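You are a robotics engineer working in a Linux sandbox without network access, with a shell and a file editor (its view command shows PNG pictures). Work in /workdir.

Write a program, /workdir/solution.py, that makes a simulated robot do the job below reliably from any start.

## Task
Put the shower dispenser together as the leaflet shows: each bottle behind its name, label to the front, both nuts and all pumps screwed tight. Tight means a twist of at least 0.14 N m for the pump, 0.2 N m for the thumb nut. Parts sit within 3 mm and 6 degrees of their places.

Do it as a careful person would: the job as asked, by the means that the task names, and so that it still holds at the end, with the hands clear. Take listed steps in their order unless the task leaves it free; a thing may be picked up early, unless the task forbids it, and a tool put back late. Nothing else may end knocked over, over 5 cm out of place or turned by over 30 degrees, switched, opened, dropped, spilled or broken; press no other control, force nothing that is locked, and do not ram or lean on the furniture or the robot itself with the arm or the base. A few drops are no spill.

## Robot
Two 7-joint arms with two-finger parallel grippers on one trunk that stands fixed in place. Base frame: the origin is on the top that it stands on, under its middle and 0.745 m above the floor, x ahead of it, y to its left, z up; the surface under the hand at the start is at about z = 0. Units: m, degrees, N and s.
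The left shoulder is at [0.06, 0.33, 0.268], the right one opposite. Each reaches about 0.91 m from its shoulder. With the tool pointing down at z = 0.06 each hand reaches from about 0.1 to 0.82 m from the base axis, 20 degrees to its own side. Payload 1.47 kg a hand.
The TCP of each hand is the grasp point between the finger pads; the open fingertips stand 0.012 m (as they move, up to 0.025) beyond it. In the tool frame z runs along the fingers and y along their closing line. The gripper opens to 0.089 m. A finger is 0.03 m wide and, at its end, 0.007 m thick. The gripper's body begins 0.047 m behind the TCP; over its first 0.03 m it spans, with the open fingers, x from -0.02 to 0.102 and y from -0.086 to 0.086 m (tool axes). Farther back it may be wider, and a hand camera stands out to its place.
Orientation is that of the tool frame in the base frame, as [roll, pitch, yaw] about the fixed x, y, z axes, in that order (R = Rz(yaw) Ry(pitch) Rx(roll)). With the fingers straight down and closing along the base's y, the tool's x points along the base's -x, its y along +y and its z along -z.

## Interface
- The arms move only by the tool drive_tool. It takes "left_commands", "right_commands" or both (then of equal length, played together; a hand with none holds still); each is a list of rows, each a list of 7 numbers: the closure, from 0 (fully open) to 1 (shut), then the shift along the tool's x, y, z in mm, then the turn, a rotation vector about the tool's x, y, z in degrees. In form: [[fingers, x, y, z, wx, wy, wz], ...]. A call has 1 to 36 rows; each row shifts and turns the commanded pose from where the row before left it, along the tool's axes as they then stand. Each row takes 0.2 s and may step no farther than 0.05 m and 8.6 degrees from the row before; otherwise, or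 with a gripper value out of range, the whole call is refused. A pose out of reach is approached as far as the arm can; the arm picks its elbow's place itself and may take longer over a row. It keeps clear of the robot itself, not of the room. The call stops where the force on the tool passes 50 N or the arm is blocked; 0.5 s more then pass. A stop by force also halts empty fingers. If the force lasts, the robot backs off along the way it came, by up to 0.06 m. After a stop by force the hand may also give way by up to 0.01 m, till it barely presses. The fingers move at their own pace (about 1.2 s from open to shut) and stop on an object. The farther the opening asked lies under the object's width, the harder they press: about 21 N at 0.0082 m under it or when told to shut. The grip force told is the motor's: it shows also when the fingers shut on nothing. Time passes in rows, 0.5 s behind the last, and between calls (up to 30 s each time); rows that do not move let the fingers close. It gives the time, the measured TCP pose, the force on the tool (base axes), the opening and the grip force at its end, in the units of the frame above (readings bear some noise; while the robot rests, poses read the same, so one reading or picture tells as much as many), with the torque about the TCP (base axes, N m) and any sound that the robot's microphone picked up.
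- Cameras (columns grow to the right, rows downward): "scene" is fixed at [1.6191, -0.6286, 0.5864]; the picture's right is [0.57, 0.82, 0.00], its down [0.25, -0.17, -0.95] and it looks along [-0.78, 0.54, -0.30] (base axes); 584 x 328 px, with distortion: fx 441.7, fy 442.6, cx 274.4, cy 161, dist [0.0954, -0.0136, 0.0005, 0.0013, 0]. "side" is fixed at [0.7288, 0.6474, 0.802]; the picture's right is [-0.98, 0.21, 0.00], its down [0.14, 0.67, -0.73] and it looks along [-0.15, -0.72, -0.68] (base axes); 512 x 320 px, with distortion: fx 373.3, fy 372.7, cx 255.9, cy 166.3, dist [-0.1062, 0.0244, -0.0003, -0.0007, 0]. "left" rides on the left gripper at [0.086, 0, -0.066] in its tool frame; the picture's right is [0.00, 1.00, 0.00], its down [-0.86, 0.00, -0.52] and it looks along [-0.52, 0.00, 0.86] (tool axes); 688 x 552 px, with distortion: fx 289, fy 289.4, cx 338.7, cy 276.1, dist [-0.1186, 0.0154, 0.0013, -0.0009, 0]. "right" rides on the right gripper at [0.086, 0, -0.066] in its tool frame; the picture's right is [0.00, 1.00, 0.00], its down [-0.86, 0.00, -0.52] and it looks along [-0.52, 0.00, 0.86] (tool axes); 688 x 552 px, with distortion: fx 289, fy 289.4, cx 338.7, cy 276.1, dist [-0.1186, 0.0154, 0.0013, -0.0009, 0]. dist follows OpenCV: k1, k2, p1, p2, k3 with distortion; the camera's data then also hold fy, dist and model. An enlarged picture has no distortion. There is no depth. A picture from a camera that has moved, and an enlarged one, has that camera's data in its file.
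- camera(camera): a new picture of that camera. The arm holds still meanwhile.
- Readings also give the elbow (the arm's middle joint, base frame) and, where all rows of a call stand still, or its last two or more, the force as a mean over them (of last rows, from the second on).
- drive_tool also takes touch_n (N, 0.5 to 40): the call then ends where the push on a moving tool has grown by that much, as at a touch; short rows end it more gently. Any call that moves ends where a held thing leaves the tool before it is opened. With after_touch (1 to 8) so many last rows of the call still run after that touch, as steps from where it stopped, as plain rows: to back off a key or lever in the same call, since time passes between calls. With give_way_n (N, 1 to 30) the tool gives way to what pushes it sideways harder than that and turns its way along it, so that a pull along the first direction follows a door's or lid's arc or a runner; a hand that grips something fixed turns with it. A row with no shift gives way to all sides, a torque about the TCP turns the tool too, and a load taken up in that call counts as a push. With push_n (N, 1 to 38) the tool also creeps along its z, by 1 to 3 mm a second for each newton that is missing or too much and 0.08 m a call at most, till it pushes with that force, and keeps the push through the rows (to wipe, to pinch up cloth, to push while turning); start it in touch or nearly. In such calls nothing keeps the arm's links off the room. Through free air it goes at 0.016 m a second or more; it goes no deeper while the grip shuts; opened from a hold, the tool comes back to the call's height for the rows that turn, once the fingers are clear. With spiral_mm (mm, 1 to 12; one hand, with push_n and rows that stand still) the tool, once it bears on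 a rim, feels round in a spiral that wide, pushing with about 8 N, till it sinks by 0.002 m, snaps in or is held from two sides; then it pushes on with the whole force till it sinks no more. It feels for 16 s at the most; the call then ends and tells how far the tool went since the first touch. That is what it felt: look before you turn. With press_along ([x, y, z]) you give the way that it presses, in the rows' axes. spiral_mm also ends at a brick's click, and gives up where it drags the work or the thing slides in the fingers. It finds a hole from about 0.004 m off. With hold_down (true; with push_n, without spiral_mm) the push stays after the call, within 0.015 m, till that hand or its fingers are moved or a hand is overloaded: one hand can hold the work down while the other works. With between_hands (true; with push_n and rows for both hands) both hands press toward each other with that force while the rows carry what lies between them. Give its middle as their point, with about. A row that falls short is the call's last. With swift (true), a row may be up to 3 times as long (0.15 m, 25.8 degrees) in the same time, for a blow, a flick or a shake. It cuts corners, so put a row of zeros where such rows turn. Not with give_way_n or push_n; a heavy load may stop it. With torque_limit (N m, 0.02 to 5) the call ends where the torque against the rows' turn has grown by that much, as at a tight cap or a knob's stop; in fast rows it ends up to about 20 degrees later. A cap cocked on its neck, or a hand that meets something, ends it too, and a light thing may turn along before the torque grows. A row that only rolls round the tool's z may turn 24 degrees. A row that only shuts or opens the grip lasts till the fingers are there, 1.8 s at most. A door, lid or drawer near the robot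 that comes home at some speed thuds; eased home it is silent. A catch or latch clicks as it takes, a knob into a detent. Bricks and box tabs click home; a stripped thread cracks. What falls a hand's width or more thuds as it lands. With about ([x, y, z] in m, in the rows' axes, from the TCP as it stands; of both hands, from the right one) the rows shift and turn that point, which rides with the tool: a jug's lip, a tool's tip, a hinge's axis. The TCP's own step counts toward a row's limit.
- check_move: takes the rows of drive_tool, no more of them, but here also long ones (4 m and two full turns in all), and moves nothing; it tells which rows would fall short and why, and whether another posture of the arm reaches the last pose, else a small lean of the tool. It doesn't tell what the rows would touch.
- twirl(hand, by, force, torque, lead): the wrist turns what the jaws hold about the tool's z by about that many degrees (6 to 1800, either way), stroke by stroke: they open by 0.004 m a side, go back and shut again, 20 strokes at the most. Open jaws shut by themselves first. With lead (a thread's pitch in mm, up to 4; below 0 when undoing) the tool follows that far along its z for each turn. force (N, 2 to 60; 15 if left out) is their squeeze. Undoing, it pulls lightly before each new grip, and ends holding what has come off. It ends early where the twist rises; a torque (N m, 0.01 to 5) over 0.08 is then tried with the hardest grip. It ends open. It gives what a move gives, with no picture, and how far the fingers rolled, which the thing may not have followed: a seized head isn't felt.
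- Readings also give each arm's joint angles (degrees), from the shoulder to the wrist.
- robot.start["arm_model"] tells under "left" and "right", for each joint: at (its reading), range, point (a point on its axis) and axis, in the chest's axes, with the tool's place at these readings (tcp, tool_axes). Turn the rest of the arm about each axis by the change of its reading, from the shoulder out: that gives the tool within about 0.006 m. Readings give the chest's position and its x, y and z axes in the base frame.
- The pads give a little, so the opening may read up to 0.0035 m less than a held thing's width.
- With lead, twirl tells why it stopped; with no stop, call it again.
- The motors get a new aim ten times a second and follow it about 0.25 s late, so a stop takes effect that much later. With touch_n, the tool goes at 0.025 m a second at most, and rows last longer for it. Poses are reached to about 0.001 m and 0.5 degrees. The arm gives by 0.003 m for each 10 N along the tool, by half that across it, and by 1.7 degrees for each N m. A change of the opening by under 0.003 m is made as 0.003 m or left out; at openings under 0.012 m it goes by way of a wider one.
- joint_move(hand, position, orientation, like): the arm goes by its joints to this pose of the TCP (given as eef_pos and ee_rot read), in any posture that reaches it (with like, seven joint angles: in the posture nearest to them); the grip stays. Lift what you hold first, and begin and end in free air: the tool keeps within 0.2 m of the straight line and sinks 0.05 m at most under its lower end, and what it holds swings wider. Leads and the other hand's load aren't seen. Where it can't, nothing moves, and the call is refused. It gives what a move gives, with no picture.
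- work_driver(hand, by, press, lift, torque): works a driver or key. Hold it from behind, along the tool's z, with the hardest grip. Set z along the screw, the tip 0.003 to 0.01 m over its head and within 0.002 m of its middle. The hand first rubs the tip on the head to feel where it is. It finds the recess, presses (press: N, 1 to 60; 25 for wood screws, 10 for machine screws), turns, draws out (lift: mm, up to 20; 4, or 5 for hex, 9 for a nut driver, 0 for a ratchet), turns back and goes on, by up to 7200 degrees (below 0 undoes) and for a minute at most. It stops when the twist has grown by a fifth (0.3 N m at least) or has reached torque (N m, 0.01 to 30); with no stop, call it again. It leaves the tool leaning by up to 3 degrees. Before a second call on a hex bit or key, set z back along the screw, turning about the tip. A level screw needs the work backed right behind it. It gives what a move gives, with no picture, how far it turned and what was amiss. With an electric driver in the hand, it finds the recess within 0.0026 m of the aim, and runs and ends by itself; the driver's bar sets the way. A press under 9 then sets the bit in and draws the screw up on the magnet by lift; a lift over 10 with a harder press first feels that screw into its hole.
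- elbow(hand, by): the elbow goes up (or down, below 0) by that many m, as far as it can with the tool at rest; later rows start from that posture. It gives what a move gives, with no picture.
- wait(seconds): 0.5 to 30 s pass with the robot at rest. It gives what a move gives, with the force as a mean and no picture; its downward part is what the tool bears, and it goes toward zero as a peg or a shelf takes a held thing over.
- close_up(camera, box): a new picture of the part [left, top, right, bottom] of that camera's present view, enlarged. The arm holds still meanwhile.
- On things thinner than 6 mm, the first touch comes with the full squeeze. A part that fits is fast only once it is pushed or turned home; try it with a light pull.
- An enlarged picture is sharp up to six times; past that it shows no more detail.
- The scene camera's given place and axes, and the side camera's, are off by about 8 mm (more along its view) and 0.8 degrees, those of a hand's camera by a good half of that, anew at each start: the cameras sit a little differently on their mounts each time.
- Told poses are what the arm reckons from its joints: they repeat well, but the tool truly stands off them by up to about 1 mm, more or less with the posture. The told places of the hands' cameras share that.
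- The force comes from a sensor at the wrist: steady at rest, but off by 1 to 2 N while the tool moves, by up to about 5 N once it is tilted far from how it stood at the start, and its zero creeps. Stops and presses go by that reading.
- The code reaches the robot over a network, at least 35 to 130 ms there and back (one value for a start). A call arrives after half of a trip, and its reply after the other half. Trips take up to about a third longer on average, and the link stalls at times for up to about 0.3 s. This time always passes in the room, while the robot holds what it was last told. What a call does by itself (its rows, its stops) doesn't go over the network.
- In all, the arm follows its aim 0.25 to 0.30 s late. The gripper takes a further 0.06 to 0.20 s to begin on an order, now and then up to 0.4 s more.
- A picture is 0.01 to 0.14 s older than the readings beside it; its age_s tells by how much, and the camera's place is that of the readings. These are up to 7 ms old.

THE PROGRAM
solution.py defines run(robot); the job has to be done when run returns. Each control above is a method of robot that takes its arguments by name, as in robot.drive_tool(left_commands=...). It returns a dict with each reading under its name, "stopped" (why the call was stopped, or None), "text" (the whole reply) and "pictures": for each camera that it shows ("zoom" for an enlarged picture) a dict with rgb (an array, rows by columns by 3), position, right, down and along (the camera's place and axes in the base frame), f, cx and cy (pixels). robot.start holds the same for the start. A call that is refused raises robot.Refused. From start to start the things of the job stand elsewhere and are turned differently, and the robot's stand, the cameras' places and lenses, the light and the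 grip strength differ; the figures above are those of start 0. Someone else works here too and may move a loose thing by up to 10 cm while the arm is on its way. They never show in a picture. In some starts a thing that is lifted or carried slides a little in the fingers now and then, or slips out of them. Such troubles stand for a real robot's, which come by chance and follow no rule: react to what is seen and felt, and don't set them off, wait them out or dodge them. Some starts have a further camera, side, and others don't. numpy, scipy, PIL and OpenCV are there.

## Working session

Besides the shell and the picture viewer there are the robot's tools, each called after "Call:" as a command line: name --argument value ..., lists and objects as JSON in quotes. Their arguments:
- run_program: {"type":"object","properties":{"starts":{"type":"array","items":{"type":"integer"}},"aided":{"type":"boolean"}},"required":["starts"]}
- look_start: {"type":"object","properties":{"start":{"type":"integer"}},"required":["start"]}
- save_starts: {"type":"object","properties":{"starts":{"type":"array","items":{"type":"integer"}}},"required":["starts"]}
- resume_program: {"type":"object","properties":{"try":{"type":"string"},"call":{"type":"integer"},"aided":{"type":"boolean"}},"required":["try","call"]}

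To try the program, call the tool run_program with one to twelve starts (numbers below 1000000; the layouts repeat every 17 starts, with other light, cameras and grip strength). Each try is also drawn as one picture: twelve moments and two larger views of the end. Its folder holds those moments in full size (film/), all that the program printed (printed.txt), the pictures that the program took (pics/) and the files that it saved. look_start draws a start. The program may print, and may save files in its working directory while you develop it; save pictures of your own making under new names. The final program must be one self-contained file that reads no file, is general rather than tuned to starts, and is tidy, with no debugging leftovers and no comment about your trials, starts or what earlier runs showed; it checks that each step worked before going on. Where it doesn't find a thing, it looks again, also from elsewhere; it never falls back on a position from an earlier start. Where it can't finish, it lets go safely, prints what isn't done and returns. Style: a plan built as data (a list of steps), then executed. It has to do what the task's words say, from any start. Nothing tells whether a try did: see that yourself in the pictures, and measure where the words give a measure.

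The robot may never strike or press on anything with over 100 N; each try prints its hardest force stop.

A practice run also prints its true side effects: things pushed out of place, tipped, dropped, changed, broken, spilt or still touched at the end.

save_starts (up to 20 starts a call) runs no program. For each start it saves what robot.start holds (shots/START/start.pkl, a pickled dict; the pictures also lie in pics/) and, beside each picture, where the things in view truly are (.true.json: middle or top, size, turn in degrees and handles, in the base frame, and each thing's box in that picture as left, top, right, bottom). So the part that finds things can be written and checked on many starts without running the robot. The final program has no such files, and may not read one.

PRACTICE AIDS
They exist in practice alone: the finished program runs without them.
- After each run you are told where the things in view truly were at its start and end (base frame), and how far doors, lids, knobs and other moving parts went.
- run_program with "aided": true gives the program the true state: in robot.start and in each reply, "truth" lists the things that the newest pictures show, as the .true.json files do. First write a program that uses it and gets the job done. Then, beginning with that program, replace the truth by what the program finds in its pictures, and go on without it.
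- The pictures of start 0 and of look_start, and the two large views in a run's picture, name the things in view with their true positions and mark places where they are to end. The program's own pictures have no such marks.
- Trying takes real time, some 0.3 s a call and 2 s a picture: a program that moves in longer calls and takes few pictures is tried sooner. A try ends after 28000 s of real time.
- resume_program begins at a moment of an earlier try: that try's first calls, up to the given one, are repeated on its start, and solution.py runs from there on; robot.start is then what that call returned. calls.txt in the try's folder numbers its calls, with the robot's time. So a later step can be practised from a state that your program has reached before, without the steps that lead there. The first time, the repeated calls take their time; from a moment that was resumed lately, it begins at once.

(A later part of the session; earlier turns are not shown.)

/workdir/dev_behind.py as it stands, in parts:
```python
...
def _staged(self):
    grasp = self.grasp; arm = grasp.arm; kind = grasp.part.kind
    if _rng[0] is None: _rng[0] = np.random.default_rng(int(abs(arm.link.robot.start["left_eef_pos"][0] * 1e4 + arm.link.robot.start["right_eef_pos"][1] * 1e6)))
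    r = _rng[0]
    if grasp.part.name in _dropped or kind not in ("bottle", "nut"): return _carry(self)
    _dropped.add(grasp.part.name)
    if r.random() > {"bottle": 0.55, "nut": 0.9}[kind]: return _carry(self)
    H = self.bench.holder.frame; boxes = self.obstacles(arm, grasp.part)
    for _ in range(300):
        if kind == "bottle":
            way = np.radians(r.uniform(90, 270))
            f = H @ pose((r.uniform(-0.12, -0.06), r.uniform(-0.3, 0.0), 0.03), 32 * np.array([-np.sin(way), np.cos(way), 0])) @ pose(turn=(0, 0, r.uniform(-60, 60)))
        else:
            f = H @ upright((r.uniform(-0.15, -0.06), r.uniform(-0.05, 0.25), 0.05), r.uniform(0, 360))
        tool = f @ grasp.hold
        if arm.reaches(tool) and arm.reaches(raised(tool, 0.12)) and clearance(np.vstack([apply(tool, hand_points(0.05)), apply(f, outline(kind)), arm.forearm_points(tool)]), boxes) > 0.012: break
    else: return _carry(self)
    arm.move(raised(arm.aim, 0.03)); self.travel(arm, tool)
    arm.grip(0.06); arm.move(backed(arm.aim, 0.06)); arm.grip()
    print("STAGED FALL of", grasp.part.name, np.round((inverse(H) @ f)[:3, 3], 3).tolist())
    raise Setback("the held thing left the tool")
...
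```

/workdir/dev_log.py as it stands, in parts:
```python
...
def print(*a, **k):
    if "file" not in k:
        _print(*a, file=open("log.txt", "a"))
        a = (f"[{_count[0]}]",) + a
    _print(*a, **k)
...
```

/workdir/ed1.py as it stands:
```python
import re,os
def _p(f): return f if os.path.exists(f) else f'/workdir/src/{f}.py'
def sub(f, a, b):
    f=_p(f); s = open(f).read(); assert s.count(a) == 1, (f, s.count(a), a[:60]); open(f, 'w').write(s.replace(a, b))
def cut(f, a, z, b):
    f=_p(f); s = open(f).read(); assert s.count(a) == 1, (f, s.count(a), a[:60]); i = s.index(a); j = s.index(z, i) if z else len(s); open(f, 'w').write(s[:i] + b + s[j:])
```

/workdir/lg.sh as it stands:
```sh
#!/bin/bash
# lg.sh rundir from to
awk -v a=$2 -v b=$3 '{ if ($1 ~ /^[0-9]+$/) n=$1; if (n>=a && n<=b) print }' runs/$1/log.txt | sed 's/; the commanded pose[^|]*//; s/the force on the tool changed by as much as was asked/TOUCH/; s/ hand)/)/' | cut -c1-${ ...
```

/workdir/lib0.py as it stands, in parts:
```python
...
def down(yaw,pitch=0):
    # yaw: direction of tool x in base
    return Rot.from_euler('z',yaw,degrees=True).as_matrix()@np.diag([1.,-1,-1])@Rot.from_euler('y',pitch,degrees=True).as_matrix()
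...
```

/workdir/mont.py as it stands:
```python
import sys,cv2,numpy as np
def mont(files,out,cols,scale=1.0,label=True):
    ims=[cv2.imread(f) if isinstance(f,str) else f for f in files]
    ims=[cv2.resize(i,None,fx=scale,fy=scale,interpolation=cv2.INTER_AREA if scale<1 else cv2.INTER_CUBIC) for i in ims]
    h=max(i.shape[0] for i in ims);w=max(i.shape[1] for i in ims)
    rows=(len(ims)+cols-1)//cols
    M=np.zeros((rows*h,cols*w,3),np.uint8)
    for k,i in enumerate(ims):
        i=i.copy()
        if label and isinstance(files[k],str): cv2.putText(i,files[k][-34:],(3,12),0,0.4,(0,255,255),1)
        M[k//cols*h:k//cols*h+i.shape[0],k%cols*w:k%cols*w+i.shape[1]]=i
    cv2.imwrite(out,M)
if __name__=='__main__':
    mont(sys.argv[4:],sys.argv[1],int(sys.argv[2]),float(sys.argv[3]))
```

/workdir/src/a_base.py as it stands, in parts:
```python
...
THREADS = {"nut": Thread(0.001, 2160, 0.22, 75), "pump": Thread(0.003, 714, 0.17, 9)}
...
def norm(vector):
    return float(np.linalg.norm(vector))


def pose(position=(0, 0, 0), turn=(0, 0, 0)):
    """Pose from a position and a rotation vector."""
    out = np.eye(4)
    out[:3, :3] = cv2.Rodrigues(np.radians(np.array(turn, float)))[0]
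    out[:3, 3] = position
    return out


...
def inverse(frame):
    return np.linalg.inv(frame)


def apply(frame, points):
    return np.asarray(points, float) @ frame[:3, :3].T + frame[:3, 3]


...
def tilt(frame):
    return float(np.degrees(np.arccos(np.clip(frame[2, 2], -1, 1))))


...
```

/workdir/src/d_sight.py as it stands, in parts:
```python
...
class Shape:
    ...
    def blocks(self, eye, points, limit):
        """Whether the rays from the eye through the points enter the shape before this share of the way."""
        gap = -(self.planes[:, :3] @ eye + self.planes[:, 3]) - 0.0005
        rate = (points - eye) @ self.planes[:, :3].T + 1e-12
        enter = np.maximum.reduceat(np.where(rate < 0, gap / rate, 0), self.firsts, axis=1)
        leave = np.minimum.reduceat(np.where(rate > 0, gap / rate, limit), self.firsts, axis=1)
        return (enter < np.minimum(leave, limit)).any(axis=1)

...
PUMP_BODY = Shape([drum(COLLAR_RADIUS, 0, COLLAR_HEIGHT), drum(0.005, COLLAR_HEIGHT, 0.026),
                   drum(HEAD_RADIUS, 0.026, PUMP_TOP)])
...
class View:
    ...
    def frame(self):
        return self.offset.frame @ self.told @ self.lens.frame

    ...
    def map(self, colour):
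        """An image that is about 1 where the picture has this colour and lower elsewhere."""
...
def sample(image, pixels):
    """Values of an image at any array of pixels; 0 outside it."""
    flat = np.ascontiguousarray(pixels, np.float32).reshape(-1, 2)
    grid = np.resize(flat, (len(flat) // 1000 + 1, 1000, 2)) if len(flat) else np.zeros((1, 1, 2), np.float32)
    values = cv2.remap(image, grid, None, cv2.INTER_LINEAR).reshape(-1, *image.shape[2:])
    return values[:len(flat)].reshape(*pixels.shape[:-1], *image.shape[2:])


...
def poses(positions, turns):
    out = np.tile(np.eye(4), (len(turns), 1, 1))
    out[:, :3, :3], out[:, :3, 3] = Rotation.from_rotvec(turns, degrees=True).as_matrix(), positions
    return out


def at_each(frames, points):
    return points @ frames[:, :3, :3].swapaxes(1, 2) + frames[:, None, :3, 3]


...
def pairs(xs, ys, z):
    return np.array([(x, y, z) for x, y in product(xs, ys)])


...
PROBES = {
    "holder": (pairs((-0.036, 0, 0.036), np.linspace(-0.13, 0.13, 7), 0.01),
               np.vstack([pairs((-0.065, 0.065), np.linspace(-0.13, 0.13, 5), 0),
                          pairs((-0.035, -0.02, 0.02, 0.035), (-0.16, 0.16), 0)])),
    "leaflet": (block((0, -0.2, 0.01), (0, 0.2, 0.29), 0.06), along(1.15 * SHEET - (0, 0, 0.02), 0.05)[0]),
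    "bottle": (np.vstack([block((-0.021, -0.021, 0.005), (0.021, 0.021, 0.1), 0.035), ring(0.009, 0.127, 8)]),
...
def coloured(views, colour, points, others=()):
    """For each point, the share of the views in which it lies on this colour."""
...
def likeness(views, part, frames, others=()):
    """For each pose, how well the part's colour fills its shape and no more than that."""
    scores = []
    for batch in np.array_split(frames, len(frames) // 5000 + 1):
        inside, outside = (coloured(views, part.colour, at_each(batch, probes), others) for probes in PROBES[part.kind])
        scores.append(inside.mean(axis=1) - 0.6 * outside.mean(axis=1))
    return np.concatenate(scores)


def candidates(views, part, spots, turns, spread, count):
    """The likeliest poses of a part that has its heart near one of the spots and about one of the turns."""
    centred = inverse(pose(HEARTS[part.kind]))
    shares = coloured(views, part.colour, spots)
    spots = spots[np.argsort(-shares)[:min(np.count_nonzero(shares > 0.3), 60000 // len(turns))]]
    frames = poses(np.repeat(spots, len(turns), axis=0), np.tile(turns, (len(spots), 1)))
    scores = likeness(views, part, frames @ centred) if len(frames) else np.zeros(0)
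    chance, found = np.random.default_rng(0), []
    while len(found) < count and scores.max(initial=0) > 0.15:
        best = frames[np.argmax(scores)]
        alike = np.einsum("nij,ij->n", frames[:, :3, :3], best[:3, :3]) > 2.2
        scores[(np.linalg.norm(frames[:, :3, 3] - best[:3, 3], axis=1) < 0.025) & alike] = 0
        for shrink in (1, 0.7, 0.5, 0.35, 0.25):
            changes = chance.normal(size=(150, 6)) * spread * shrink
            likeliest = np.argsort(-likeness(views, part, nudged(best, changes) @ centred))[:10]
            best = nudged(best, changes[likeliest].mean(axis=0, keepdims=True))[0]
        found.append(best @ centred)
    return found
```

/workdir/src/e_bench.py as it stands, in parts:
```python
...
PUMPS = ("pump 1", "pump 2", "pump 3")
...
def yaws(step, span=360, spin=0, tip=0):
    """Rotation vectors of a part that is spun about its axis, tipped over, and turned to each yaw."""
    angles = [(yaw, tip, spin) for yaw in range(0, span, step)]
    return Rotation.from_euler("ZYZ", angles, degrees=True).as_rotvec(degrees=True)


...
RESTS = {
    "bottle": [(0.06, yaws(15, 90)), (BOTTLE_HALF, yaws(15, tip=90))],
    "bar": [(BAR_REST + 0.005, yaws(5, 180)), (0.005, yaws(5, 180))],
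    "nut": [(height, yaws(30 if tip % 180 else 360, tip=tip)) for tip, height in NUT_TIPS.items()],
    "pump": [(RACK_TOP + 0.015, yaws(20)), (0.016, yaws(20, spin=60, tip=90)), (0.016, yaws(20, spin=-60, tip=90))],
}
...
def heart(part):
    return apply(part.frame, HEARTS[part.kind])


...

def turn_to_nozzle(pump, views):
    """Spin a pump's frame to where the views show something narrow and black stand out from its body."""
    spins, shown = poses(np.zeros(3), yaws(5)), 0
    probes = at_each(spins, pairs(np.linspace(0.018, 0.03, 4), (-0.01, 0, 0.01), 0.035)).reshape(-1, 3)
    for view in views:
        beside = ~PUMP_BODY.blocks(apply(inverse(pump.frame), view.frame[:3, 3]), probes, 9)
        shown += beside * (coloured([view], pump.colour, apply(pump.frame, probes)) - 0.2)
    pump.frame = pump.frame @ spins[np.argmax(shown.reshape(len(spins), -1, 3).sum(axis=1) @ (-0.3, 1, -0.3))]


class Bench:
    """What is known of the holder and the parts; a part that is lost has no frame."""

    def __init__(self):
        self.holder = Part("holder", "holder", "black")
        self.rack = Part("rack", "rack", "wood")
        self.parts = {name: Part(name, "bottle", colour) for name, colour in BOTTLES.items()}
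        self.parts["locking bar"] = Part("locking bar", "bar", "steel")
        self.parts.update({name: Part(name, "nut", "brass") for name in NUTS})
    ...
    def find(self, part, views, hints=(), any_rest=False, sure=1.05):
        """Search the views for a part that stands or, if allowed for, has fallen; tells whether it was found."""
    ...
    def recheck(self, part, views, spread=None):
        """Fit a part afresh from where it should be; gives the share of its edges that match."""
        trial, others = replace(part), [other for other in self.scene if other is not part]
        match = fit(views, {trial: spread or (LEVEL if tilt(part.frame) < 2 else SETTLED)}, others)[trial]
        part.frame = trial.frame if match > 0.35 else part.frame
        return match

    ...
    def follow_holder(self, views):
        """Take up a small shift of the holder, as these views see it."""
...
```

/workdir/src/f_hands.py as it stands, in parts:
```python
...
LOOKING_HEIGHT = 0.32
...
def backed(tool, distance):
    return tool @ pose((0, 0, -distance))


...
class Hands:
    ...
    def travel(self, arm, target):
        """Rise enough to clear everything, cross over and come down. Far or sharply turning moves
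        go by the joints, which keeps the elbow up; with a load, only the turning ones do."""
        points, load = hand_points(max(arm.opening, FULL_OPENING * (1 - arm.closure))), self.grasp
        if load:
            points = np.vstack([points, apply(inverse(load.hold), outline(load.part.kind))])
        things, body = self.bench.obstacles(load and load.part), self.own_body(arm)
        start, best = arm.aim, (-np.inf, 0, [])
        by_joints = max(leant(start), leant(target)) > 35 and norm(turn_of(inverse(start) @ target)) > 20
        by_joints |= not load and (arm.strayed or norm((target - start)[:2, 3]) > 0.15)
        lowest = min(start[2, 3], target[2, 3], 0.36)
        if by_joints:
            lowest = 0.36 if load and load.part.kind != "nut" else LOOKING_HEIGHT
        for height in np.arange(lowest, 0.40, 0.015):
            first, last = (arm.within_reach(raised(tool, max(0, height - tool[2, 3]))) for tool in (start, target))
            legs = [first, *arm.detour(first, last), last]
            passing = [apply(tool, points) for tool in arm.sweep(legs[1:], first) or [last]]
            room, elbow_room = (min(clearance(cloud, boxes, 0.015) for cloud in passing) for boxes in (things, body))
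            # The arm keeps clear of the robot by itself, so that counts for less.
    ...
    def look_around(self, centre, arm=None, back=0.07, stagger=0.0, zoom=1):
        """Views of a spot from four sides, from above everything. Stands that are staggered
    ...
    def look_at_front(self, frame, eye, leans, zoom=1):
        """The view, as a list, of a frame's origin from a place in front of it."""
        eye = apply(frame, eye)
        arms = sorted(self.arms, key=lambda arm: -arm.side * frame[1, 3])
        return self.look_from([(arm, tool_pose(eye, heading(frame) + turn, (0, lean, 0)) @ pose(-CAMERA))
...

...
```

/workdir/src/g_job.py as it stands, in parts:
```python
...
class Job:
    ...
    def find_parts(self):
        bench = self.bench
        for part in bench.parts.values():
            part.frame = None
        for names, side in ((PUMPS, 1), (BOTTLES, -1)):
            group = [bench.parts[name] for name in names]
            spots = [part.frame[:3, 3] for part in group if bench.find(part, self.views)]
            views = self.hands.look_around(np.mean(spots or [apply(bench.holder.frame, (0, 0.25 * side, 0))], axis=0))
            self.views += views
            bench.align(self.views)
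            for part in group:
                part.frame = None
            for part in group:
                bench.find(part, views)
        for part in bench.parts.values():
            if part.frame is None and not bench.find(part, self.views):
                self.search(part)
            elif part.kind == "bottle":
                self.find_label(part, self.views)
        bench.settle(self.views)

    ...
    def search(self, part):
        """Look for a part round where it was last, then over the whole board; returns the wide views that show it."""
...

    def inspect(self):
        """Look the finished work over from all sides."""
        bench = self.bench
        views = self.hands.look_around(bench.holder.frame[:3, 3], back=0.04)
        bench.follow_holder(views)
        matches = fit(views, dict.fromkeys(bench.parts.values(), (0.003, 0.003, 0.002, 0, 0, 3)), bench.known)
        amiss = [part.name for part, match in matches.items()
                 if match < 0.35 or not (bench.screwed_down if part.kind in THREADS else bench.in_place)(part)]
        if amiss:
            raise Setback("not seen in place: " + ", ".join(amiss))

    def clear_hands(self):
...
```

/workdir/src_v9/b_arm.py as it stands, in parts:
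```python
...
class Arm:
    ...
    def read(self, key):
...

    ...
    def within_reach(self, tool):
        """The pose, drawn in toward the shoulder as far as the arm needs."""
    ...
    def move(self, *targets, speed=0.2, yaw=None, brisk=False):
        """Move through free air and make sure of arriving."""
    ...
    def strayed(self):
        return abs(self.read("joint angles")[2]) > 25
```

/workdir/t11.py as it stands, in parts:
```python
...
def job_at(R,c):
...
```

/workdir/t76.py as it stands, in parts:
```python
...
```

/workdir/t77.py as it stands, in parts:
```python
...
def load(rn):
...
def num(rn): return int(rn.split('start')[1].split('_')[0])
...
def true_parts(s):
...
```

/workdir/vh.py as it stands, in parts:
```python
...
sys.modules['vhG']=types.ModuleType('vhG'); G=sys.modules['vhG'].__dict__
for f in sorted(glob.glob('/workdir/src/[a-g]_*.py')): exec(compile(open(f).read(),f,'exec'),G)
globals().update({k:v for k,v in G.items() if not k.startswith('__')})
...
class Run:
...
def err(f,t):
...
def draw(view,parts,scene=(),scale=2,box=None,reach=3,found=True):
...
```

```bash
cd /workdir; cp -r src src_v10; cat > e24.py <<'E'
from ed1 import *
sub('f_hands','''        """Rise enough to clear everything, cross over and come down. Far or sharply turning moves
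        go by the joints, which keeps the elbow up; with a load, only the turning ones do."""''','''        """Rise enough to clear everything, cross over and come down. High, far or sharply turning moves
        go by the joints, which keeps the elbow up; with a load, only the turning ones do."""''')
sub('f_hands','''        by_joints |= not load and (arm.strayed or norm((target - start)[:2, 3]) > 0.15)
''','''        by_joints |= not load and (arm.strayed or start[2, 3] > LOOKING_HEIGHT - 0.01 or norm((target - start)[:2, 3]) > 0.15)
''')
sub('b_arm','''        return abs(self.read("joint angles")[2]) > 25''','''        """Whether the elbow has swung aside or the wrist has flipped."""
        return bool((np.abs(self.read("joint angles")[[2, 4]]) > (25, 90)).any())''')
sub('f_hands','''        arm.move(backed(arm.aim, 0.06))
''','''        arm.move(backed(arm.aim, 0.03), arm.within_reach(backed(arm.aim, 0.06)))
''')
cut('g_job','    def inspect(self):','        if amiss:','''    def inspect(self):
        """Look the finished work over: the bottles from the front, where the bar does not hide them, the rest all round."""
        bench, hands, amiss = self.bench, self.hands, []
        around = hands.look_around(bench.holder.frame[:3, 3], back=0.04)
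        front = hands.look_at_front(bench.holder.frame, (0.22, 0, 0.3), (0, 20, -20)) or around
        bench.follow_holder(around)
        for part in bench.parts.values():
            match = bench.recheck(part, front if part.kind == "bottle" else around, (0.003, 0.003, 0.002, 0, 0, 3))
            if match < 0.35 or not (bench.screwed_down if part.kind in THREADS else bench.in_place)(part):
                amiss.append(part.name)
''')
E
python e24.py; grep -n "leant(\|j \[" runs/047_start87/log.txt | awk '{print}' | grep -o "j \[[^]]*\]" | awk -F'[][,]' '{ if ($4>60 || $4<-60) print }' | sort | uniq -c | sort -rn | head; for r in runs/04[3-7]*; do n=$(grep -o "j \[[^]]*\]" $r/log.txt | awk -F'[][,]' '{ if ($4>90 || $4<-90) print }' | wc -l); [ $n -gt 0 ] && echo $r $n; done
```

```text
      3 j [30, -8, -175, 98]
      3 j [30, -8, -175, 96]
      2 j [41, -20, -92, 115]
      2 j [33, -9, -176, 42]
      2 j [29, -6, -176, 99]
      2 j [28, -34, 86, -158]
      2 j [16, -30, 75, -160]
      2 j [14, -12, 89, -157]
      2 j [-19, 51, -74, 56]
      2 j [-16, 19, -152, 70]
runs/043_start64 3
runs/043_start78 5
runs/044_start63 12
runs/044_start77 2
runs/045_start104 5
runs/047_start87 24
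runs/047_start91 2
runs/047_start99 3
```

```bash
cd /workdir; python t76.py
```

```text
[(0.72, [0.3100000023841858]), (0.97, [0.25]), (0.89, [0.3400000035762787])] [106.5  94.3  79.2]
```

View /workdir/v/u.png

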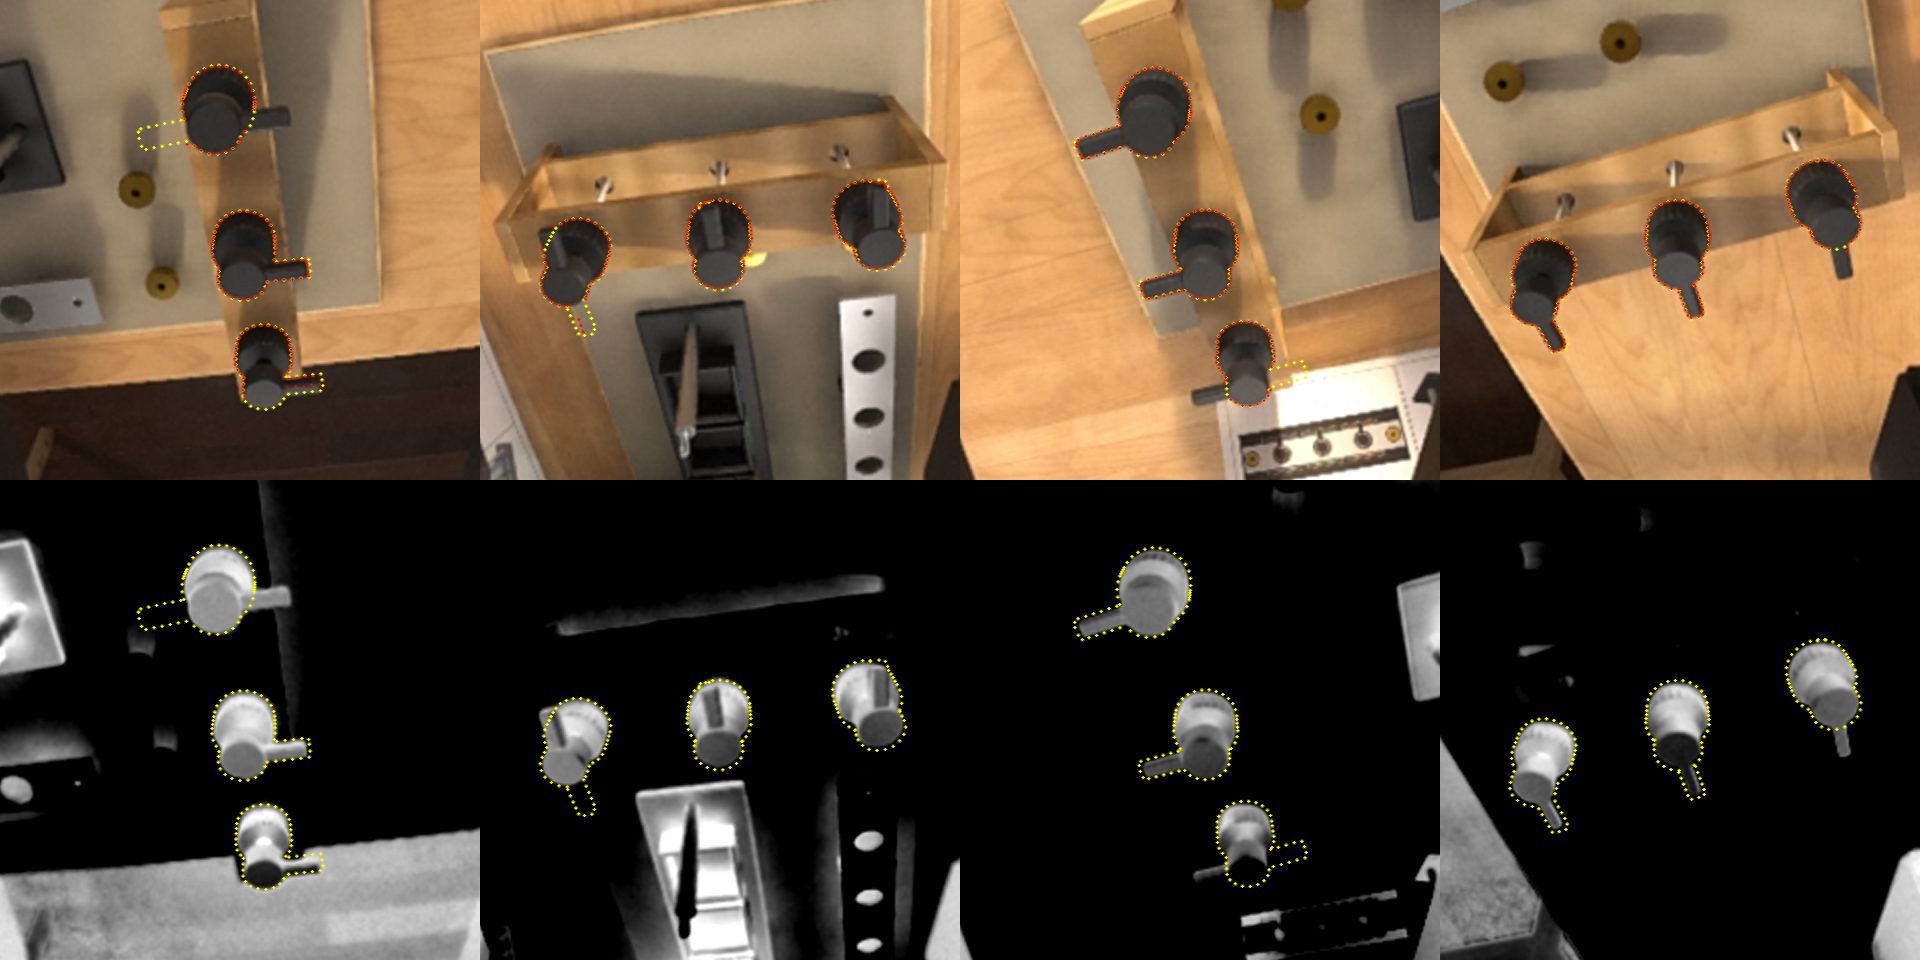

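```bash
cd /workdir; cat > e25.py <<'E'
from ed1 import *
cut('e_bench','def turn_to_nozzle','class Bench','''def turn_to_nozzle(pump, views):
    """Spin a pump's frame to where the views show something narrow and black stand out from its body."""
    spins, shown = poses(np.zeros(3), yaws(5)), 0
    probes = at_each(spins, pairs(np.linspace(0.018, 0.03, 4), (-0.009, 0, 0.009), 0.035)).reshape(-1, 3)
    for view in views:
        pixels = view.pixels(apply(pump.frame, probes))
        seen = ~PUMP_BODY.blocks(apply(inverse(pump.frame), view.frame[:3, 3]), probes, 9) * sample(view.clear, pixels)
        left, middle, right = sample(view.map(pump.colour), pixels).reshape(-1, 3).T
        shown += seen.reshape(-1, 3).min(axis=1) * (np.clip(middle - np.maximum(left, right), 0, 0.4) - 0.08)
    pump.frame = pump.frame @ spins[np.argmax(shown.reshape(len(spins), -1).sum(axis=1))]


''')
sub('g_job','''            spots = [part.frame[:3, 3] for part in group if bench.find(part, self.views)]
''','''            hints = [part.frame for part in group if bench.find(part, self.views)]
            spots = [hint[:3, 3] for hint in hints]
''')
sub('g_job','''                bench.find(part, views)
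''','''                bench.find(part, views, hints)
''')
E
python e25.py; (python t77.py 0 > /tmp/a0.txt 2>&1 & python t77.py 1 > /tmp/a1.txt 2>&1; wait); cat /tmp/a0.txt /tmp/a1.txt | sed 's/ gain.*//' | sort
```

```text
036_start19 2 16 0.94+0.47 5/5 | 0.96+0.64 5/-5 | 0.87+0.47 -0/-0
036_start23 6 16 0.95+0.52 -0/-0 | 0.96+0.38 0/0 | 0.90+0.46 5/5
036_start32 15 16 0.93+0.53 5/5 | 0.93+0.56 5/-5 | 0.91+0.55 -5/-5
036_start4 4 16 0.94+0.61 -0/-0 | 0.93+0.75 0/0 | 0.88+0.56 0/-5
037_start47 13 16 0.96+0.60 0/0 | 0.94+0.70 0/0 | 0.86+0.55 5/-0
037_start48 14 16 0.95+0.58 0/-5 | 0.96+0.67 -0/-0 | 0.89+0.54 5/-0
037_start49 15 20 0.87+0.54 0/5 | 0.96+0.47 0/0 | 0.95+0.57 0/5
037_start50 16 16 0.96+0.64 5/-5 | 0.95+0.67 5/-0 | 0.88+0.57 -0/-0
037_start51 0 16 0.94+0.56 -0/-0 | 0.96+0.68 0/0 | 0.86+0.54 5/5
037_start52 1 16 0.95+0.58 5/5 | 0.94+0.69 -0/-0 | 0.89+0.61 -5/-0
037_start53 2 16 0.96+0.57 5/-5 | 0.95+0.66 0/0 | 0.88+0.60 5/-0
037_start54 3 16 0.96+0.50 0/0 | 0.92+0.68 -0/-0 | 0.86+0.63 0/0
042_start55 4 16 0.93+0.64 -0/-0 | 0.94+0.72 0/0 | 0.86+0.56 5/5
042_start56 5 16 0.94+0.53 5/5 | 0.95+0.64 -0/-0 | 0.84+0.53 5/5
042_start57 6 16 0.94+0.56 0/0 | 0.96+0.41 0/0 | 0.88+0.48 5/5
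042_start58 7 16 0.94+0.53 5/5 | 0.95+0.65 5/5 | 0.87+0.55 5/5
042_start59 8 16 0.96+0.58 -0/-0 | 0.95+0.68 -0/-0 | 0.87+0.54 5/5
042_start61 10 16 0.94+0.62 -0/-0 | 0.96+0.69 5/-5 | 0.88+0.54 -5/-0
042_start62 11 16 0.93+0.65 5/5 | 0.94+0.71 5/5 | 0.88+0.64 -5/-5
043_start64 13 16 0.94+0.60 0/0 | 0.97+0.69 -0/-0 | 0.87+0.55 -5/5
043_start66 15 16 0.94+0.52 5/5 | 0.96+0.46 -5/-5 | 0.91+0.53 -5/-5
043_start69 1 16 0.96+0.50 5/5 | 0.95+0.64 -0/5 | 0.88+0.54 0/0
043_start78 10 16 0.94+0.66 -0/-0 | 0.96+0.73 0/0 | 0.89+0.60 -5/5
044_start63 12 16 0.96+0.66 -5/-5 | 0.94+0.46 0/5 | 0.88+0.56 5/5
044_start67 16 24 0.95+0.68 0/0 | 0.97+0.57 0/0 | 0.94+0.62 5/5
044_start71 3 16 0.93+0.59 -0/-0 | 0.95+0.69 -0/-0 | 0.86+0.56 5/5
044_start77 9 16 0.93+0.63 5/5 | 0.95+0.71 -5/-5 | 0.88+0.57 -5/-5
044_start8 8 16 0.97+0.56 -0/-0 | 0.96+0.70 -0/-0 | 0.89+0.57 5/5
045_start102 0 16 0.93+0.56 0/0 | 0.93+0.70 -0/-5 | 0.85+0.54 -0/-0
045_start103 1 16 0.94+0.44 5/5 | 0.95+0.61 -5/-0 | 0.88+0.48 5/-0
045_start104 2 16 0.95+0.52 5/5 | 0.97+0.63 -5/-5 | 0.86+0.52 5/5
045_start107 5 16 0.93+0.54 5/-0 | 0.93+0.65 0/0 | 0.82+0.60 5/5
045_start115 13 16 0.94+0.70 -0/-0 | 0.92+0.72 0/-5 | 0.85+0.64 -0/-0
045_start116 14 16 0.92+0.69 0/0 | 0.95+0.69 -0/-0 | 0.87+0.55 5/5
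046_start108 6 16 0.95+0.67 -5/-5 | 0.93+0.50 -0/-0 | 0.88+0.57 5/5
046_start109 7 16 0.93+0.53 -0/-0 | 0.95+0.64 -5/-0 | 0.85+0.50 5/5
046_start110 8 16 0.93+0.66 -0/-5 | 0.94+0.71 -5/5 | 0.85+0.55 -5/5
046_start111 9 16 0.95+0.55 5/-5 | 0.95+0.68 5/5 | 0.86+0.56 5/5
046_start112 10 16 0.95+0.70 5/5 | 0.93+0.70 5/5 | 0.86+0.58 0/5
046_start113 11 16 0.95+0.60 5/-5 | 0.93+0.71 -0/-5 | 0.84+0.56 5/5
046_start114 12 16 0.95+0.61 -0/-0 | 0.96+0.42 0/0 | 0.88+0.49 5/5
046_start60 9 16 0.95+0.52 -0/-0 | 0.96+0.60 5/5 | 0.88+0.53 -5/5
047_start86 1 16 0.96+0.50 5/5 | 0.95+0.61 5/5 | 0.88+0.53 5/5
047_start87 2 16 0.92+0.54 5/5 | 0.95+0.64 -5/-5 | 0.85+0.53 5/5
047_start90 5 16 0.94+0.51 5/-5 | 0.96+0.64 -0/-0 | 0.88+0.54 -5/5
047_start91 6 16 0.93+0.59 0/0 | 0.94+0.46 -0/-5 | 0.90+0.50 5/5
047_start95 10 16 0.90+0.59 -0/-0 | 0.94+0.71 0/0 | 0.83+0.57 5/5
047_start96 11 16 0.95+0.47 5/5 | 0.95+0.62 0/5 | 0.86+0.49 5/5
047_start97 12 16 0.94+0.32 -5/-5 | 0.97+0.25 0/-5 | 0.89+0.34 5/5
047_start99 14 16 0.96+0.65 0/-5 | 0.95+0.70 -0/-0 | 0.87+0.55 5/5
```

```bash
cd /workdir; cat > t80.py <<'E'
from t77 import *
for rn in sys.argv[1:]:
    R,views,B=load(rn); T=true_parts(num(rn)); out=[]
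    for vs in (views[:8],views[8:12]):
        for p in B.parts.values(): p.frame=None
        t0=time.process_time()
        for n in PUMPS:
            p=B.parts[n]; ok=B.find(p,vs)
            out.append(str(min((err(p.frame,T.parts[m].frame) for m in PUMPS),key=lambda e:norm(e[:3]))[[0,1,2,5]].round().astype(int).tolist()) if ok else 'NO')
        out.append('%.0fs |'%(time.process_time()-t0))
    print(rn,*out,flush=True)
E
(python t80.py 047_start97 046_start114 036_start23 043_start66 > /tmp/a0.txt 2>&1 & python t80.py 042_start57 047_start91 044_start63 045_start103 > /tmp/a1.txt 2>&1; wait); cat /tmp/a0.txt /tmp/a1.txt
```

```text
047_start97 [1, 0, 0, -1] [1, 0, 0, 0] [1, 0, 0, -1] 11s | NO NO NO 5s |
046_start114 [0, 0, 0, -1] [1, 0, 0, 0] [1, 0, 0, 0] 11s | [1, 0, 0, 1] [0, 1, 1, 0] NO 5s |
036_start23 [1, 1, 0, -1] [1, 0, 1, -1] [0, 1, 1, -1] 11s | [1, 1, 1, 1] NO NO 5s |
043_start66 [0, -1, 0, -1] [0, -1, 0, 1] [0, 0, 1, -1] 11s | [1, 0, 0, 0] [1, -1, 0, -1] [1, 0, 0, -1] 5s |
042_start57 [0, 0, 0, -1] [0, 0, -1, -1] [0, 0, 0, 0] 12s | [0, -1, 0, 0] [-1, 0, 0, 0] [-1, 0, 1, 0] 5s |
047_start91 [0, 0, 0, -1] [1, 0, 0, 0] [1, 0, 0, -1] 12s | [1, 0, 0, 0] [0, 0, 0, 1] [0, 0, 0, 0] 5s |
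044_start63 [1, 1, 1, -1] [2, 0, 1, 0] [2, 0, 1, -1] 11s | [1, 0, 1, 0] [1, 1, 1, 0] NO 5s |
045_start103 [2, 0, 1, 0] [1, 0, 1, -2] [1, 0, 1, 0] 11s | [1, 0, 0, 0] [1, 0, 0, 0] [1, 0, 0, 1] 5s |
```

```bash
cd /workdir; python - <<'E'
from ed1 import *
sub('d_sight','''        inside, outside = (coloured(views, part.colour, at_each(batch, probes), others) for probes in PROBES[part.kind])
        scores.append(inside.mean(axis=1) - 0.6 * outside.mean(axis=1))''','''        inside, outside = (coloured(views, part.colour, at_each(batch, probes), others).mean(axis=1)
                           for probes in PROBES[part.kind])
        scores.append(inside - 0.6 * outside - np.maximum(outside - 0.45, 0))''')
E
(python t80.py 047_start97 046_start114 > /tmp/a0.txt 2>&1 & python t80.py 036_start23 044_start63 > /tmp/a1.txt 2>&1; wait); cat /tmp/a0.txt /tmp/a1.txt; grep -l "search" t*.py | tr '\n' ' '; cat falls.py
```

```text
047_start97 [1, 0, 0, -1] [1, 0, 0, 0] [1, 0, 0, -1] 11s | NO NO NO 5s |
046_start114 [0, 0, 0, -1] [1, 0, 0, 0] [1, 0, 0, 0] 12s | [1, 0, 0, 1] [0, 1, 1, 0] NO 5s |
036_start23 [1, 1, 0, -1] [1, 0, 1, -1] [0, 1, 1, -1] 8s | [1, 1, 1, 1] NO NO 5s |
044_start63 [1, 1, 1, -1] [2, 0, 1, 0] [2, 0, 1, -1] 12s | [1, 0, 1, 0] [1, 1, 1, 0] NO 6s |
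t20.py t25.py t44.py t50.py t60.py import sys,re
for run in sys.argv[1:]:
    print('=====',run); on=False; last=None; n=0
    for l in open(f'runs/{run}/log.txt'):
        l=l.rstrip(); m=re.match(r'(\d+) ',l)
        if m: n=int(m.group(1))
        if 'STAGED' in l or 'left the tool;' in l and m: on=True; cur=None
        if l.startswith('  # STEP'):
            t=l[9:]
            if on and cur is None: cur=t
            elif on and t!=cur: on=False; print('   -> next step at',n)
            continue
        if not on or m or l.startswith('NOTE heard') or 'left the tool' in l: continue
        if 'follow_holder' in l: continue
        l=re.sub(r"\{'[^']*': ([\d.]+)\}",r'\1',l).replace('  # ','').replace(', ',' ').replace('.0 ',' ').replace('-0 ','0 ')
        l=re.sub(r'^(stand|set|lay) [^:]*:','!!',l)
        if l!=last: print(n,l[:130])
        last=l
```

```bash
cd /workdir; cat > t81.py <<'E'
from t77 import *
for rn in sys.argv[1:]:
    R,views,B=load(rn); T=true_parts(num(rn)); vs=views[8:12]
    for p in B.parts.values(): p.frame=None
    p=B.parts['pump 1']; h,turns=RESTS['pump'][0]; sp=B.spots(p,h); sh=coloured(vs,'black',sp)
    print(rn,len(sp),(sh>.3).sum(),np.sort(sh)[::-1][min(3333,len(sh)-1)].round(2),'true hearts',[round(float(x),2) for x in coloured(vs,'black',np.array([heart(T.parts[n]) for n in PUMPS]))],
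      [round(float(x),2) for x in likeness(vs,p,np.array([T.parts[n].frame for n in PUMPS]))])
    for f in candidates(vs,p,sp,turns,(.005,.005,0,0,0,10),8):
        print('  ',err(f,B.holder.frame)[[0,1,5]],round(float(likeness(vs,p,f[None])[0]),2),[round(float(coloured(vs,'black',apply(f,q)).mean()),2) for q in PROBES['pump']],[round(float(sample(v.clear,v.pixels(apply(f,PROBES['pump'][0]))).mean()),1) for v in vs])
E
python t81.py 047_start97 036_start23
```

```text
047_start97 13328 2828 0.26 true hearts [0.72, 0.49, 0.75] [0.3, 0.23, 0.31]
   [ -75.3 -287.7 -102.9] 0.5 [0.54, 0.07] [0.0, 1.0, 0.0, 0.0]
   [ -78.7 -305.8   77.5] 0.48 [0.55, 0.11] [0.0, 1.0, 0.0, 0.0]
   [-166.1 -153.7 -118.6] 0.45 [0.59, 0.24] [0.0, 1.0, 0.4, 0.0]
   [-165.8 -152.2 -168.4] 0.46 [0.6, 0.23] [0.0, 1.0, 0.4, 0.0]
   [232.6 -84.7 -98.3] 0.43 [0.69, 0.42] [1.0, 0.0, 0.0, 0.0]
   [ -77.2 -298.  -101.6] 0.49 [0.56, 0.11] [0.0, 1.0, 0.0, 0.0]
   [-163.5 -152.8   47. ] 0.43 [0.56, 0.22] [0.0, 1.0, 0.5, 0.0]
   [ 227.8 -157.7  128.1] 0.42 [0.66, 0.39] [1.0, 0.0, 0.0, 0.0]
036_start23 13328 2859 0.25 true hearts [0.91, 0.75, 0.83] [0.58, 0.38, 0.44]
   [ -79.9 -300.9 -100.4] 0.54 [0.62, 0.13] [0.0, 0.0, 1.0, 0.0]
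   [-27.6 269.1  89.6] 0.62 [0.75, 0.22] [1.0, 1.0, 1.0, 1.0]
   [ -80.2 -302.    78.5] 0.53 [0.61, 0.14] [0.0, 0.0, 1.0, 0.0]
   [-31.6 269.    8.6] 0.51 [0.65, 0.23] [1.0, 1.0, 1.0, 1.0]
   [ 231.8 -114.9  129.5] 0.48 [0.73, 0.41] [0.0, 0.0, 0.6, 1.0]
   [118.2 269.1  90.4] 0.59 [0.73, 0.24] [1.0, 1.0, 1.0, 1.0]
   [-103.6 -416.7  126.9] 0.47 [0.69, 0.38] [0.0, 0.0, 1.0, 0.0]
   [-102.4 -412.2 -100.7] 0.48 [0.7, 0.36] [0.0, 0.0, 1.0, 0.0]
```

```bash
cd /workdir; cat t60.py; echo ----; cat t44.py
```

```text
import glob,re,collections
tot=0; C=collections.Counter()
for f in sorted(glob.glob('runs/*/log.txt')):
    step=None; ev=[]
    lines=open(f).read().split('\n')
    for i,l in enumerate(lines):
        if l.startswith('  # STEP'): step=l[9:]
        if re.match(r'\d+ ',l) and ('left the tool' in l or 'slipped' in l):
            ev.append((step,l.split()[0],re.search(r'\[[^\]]*\]',l[l.find('  ')+1:]).group(0)))
    tot+=1
    if ev: print(f.split('/')[1],[(s and s[:22],c,p) for s,c,p in ev])
print(tot)
----
"""refit all nut searches in given runs against truth"""
from t11 import *
for s in sys.argv[1:]:
    R=Run(s); groups=[]; cur=[]; print('==',s)
    for l in open(f'runs/{s}/log.txt'):
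        m=re.match(r'(\d+) (camera|close_up) \w+ look_around',l)
        if m:
            if m[2]=='close_up': cur.pop()
            cur.append(int(m[1]))
        m=re.match(r'  # find (.*) (True|False)',l)
        if m:
            if 'nut' in m[1] and cur and cur[0]>60: groups.append((m[1],m[2],cur))
            cur=[]
    for name,was,cs in groups:
        J=job_at(R,cs[-1]); B=J.bench; H=B.holder.frame; p=B.parts[name]; z='zoom' in R.L[cs[-1]]['cams']
        ok=B.find(p,[R.view(c) for c in cs],[p.frame] if z and p.frame is not None else [],True,.95 if z else 1.05)
        T=[t for c in cs for t in R.L[c]['truth'] or [] if 'nut' in t['name']]
        if ok:
            c=apply(p.frame,(0,0,.008)); t=min(T,key=lambda t:norm(c-t['centre'])) if T else None
            print(cs[-1],len(cs),'z' if z else 'w',was,'tilt',round(tilt(p.frame)),'err',t and (c-t['centre'])*1000,t and t.get('foot_top_z'))
        else: print(cs[-1],len(cs),'z' if z else 'w',was,'-')
        R._v={}
```

```bash
cd /workdir; python - <<'E'
from ed1 import *
sub('d_sight','''        inside, outside = (coloured(views, part.colour, at_each(batch, probes), others).mean(axis=1)
                           for probes in PROBES[part.kind])
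        scores.append(inside - 0.6 * outside - np.maximum(outside - 0.45, 0))''','''        inside, outside = (coloured(views, part.colour, at_each(batch, probes), others) for probes in PROBES[part.kind])
        scores.append(inside.mean(axis=1) - 0.6 * outside.mean(axis=1))''')
sub('d_sight','''    scores = likeness(views, part, frames @ centred) if len(frames) else np.zeros(0)
    chance, found = np.random.default_rng(0), []
    while len(found) < count and scores.max(initial=0) > 0.15:''','''    scores = likeness(views, part, frames @ centred) if len(frames) else np.zeros(0)
    # What only few of the views show may as well be something farther off.
    scores *= np.mean([sample(view.clear, view.pixels(frames[:, :3, 3])) for view in views], axis=0) ** 0.6
    chance, found = np.random.default_rng(0), []
    while len(found) < count and scores.max(initial=0) > 0.12:''')
E
sed -i "s#glob.glob('/workdir/src/\[a-g\]_\*.py')#glob.glob('/workdir/'+os.environ.get('SRC','src')+'/[a-g]_*.py')#" vh.py; grep -n SRC vh.py
cat > t82.py <<'E'
"""re-find fallen parts without hints"""
from t11 import *
import collections
cases=[]
for rn in sorted(glob.glob('runs/04[3-7]_*')):
    s=rn[5:]
    if len(glob.glob(rn+'/pics/*'))<50: continue
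    cur=[]; seen=set()
    for l in open(rn+'/log.txt'):
        m=re.match(r'(\d+) (camera|close_up) \w+ look_from<look_around',l)
        if m:
            if m[2]=='close_up': cur.pop()
            cur.append(int(m[1]))
        m=re.match(r"  # find (.*) (True|False) (.*)",l)
        if m:
            a=re.search(r"\('at', (\[.*\])\)",m[3])
            if a and len(cur)>2 and cur[0]>60 and m[1] not in seen:
                v=np.array(json.loads(a[1])); f=pose(v[:3]/1000,v[3:])
                if tilt(f)>25: cases.append((s,m[1],cur,f)); seen.add(m[1])
            cur=[]
print(collections.Counter(c[1][:4] for c in cases))
cases=[c for c in cases if 'pump' in c[1]][:30]+[c for c in cases if 'bottle' in c[1]][::3][:14]+[c for c in cases if 'nut' in c[1]][::2][:12]
for s,name,cs,f in cases:
    R=Run(s)
    try: J=job_at(R,cs[-1]); vs=[R.view(c) for c in cs]
    except Exception as e: continue
    B=J.bench; p=B.parts[name]; t0=time.process_time()
    ok=B.find(p,vs,[],True)
    print(s,name[:8],cs[-1],'NO' if not ok else err(p.frame,B.holder.frame@f).round().astype(int).tolist(),flush=True)
E
(SRC=src_v10 python t82.py > /tmp/a0.txt 2>&1 & python t82.py > /tmp/a1.txt 2>&1; wait); paste /tmp/a0.txt <(sed 's/^.* [0-9]* \(\[\|NO\)/\1/' /tmp/a1.txt)
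```

```text
4:for f in sorted(glob.glob('/workdir/'+os.environ.get('SRC','src')+'/[a-g]_*.py')): exec(compile(open(f).read(),f,'exec'),G)
Counter({'show': 12, 'pump': 9, 'hand': 8, 'thum': 7, 'sham': 5})	Counter({'show': 12, 'pump': 9, 'hand': 8, 'thum': 7, 'sham': 5})
043_start63 pump 1 223 [0, 0, 0, 0, 0, 0]	[0, 0, 0, 0, 0, 0]
043_start63 pump 2 420 [0, 0, 0, 0, 0, 0]	[0, 0, 0, 0, 0, 120]
043_start63 pump 3 518 [0, 0, 0, 0, 0, 0]	[0, 0, 0, 0, 0, -5]
043_start64 pump 1 205 [0, 0, 0, 0, 0, 0]	[0, 0, 0, 0, 0, 0]
043_start66 pump 1 587 [0, 0, 0, 0, 0, 0]	[0, 0, 0, -1, 1, -169]
043_start67 pump 1 270 [0, 0, 0, 0, 0, 0]	[0, 0, 0, 0, 0, 0]
043_start67 pump 3 429 [0, 0, 0, 0, 0, 0]	[0, 0, 0, 0, 0, 0]
043_start69 pump 2 395 [0, 0, 0, 0, 0, 0]	[0, 0, 0, 0, 0, 0]
043_start78 pump 1 601 [0, 0, 0, 0, 0, 0]	[0, 0, 0, 0, 0, -70]
043_start63 shower g 80 [0, 0, 0, 0, 0, 0]	[0, 0, 0, 0, 0, 0]
043_start66 shower g 134 [0, 0, 0, 0, 0, 0]	[0, 0, 0, 0, 0, 0]
043_start69 hand soa 92 [0, 0, 0, 0, 0, 0]	[0, 0, 0, 0, 0, 0]
044_start66 hand soa 89 [0, 0, 0, 0, 0, 0]	[0, 0, 0, 0, 0, 0]
045_start103 shower g 133 [0, 0, 0, 0, 0, 0]	[0, 0, 0, 0, 0, 0]
045_start104 shower g 172 [0, 0, 0, 0, 0, 0]	[0, 0, 0, 0, 0, 0]
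045_start108 hand soa 311 [0, 0, 0, 0, 0, 0]	[0, 0, 0, 0, 0, 0]
047_start95 shower g 75 [0, 0, 0, 0, 0, 0]	[0, 0, 0, 0, 0, 0]
047_start99 shower g 79 [0, 0, 0, 0, 0, 0]	[0, 0, 0, 0, 0, 0]
043_start78 thumb nu 304 [0, 0, 0, 0, 0, 0]	[0, 0, 0, 0, 0, 0]
047_start87 thumb nu 387 [-70, -304, 4, -68, -70, -68]	[-71, -283, 3, 72, -67, 72]
047_start91 thumb nu 355 [0, 0, 0, 0, 0, 0]	[0, 0, 0, 0, 0, 0]
047_start99 thumb nu 270 [0, 0, 0, 0, 0, 0]	[0, 0, 0, 0, 0, 0]
```

```bash
cd /workdir; cat > t83.py <<'E'
from t11 import *
from mont import mont
ims=[]
for s,name,c in (('043_start63','pump 2',420),('043_start66','pump 1',587),('043_start78','pump 1',601)):
    R=Run(s); cs=[k for k in R.L if k<=c][-4:]; J=job_at(R,c); vs=[R.view(k) for k in cs]; B=J.bench; p=B.parts[name]
    B.find(p,vs,[],True); print(s,err(p.frame,B.holder.frame),tilt(p.frame))
    ims+=[draw(v,[p],B.scene,4,400,found=False) for v in vs]
mont(ims,'v/u.png',4)
E
python t83.py; for a in "043_start63 420 432" "043_start66 587 600" "043_start78 601 615"; do ./lg.sh $a | grep "# find"; done
```

```text
043_start63 [ 96.8  76.9  17.1  97.6 -44.9  99.4] 89.25801001930125
043_start66 [ 12.1 221.3  51.7 -64.5 -28.8 -94.2] 61.77139794439488
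043_start78 [ 48.6 198.7  16.6 -25.   86.6  26.8] 89.01193567717323
  # find pump 2 True {'pump 2': 0.41} ('at', [97.0, 76.9, 17.2, 73.1, 51.0, 9.6])
  # find pump 1 True {'pump 1': 0.81} ('at', [12.2, 221.4, 51.5, -31.9, 55.1, 56.6])
  # find pump 1 True {'pump 1': 0.17} [-0.8, 0.1, 0.4, -0.3, 0.3, -0.3]
  # find pump 1 True {'pump 1': 0.23} ('at', [48.6, 198.8, 16.5, 32.4, 94.2, 79.5])
  # find pump 1 True {'pump 1': 0.32} [-0.4, 1.3, 0.4, 0.4, 0.4, -5.0]
```

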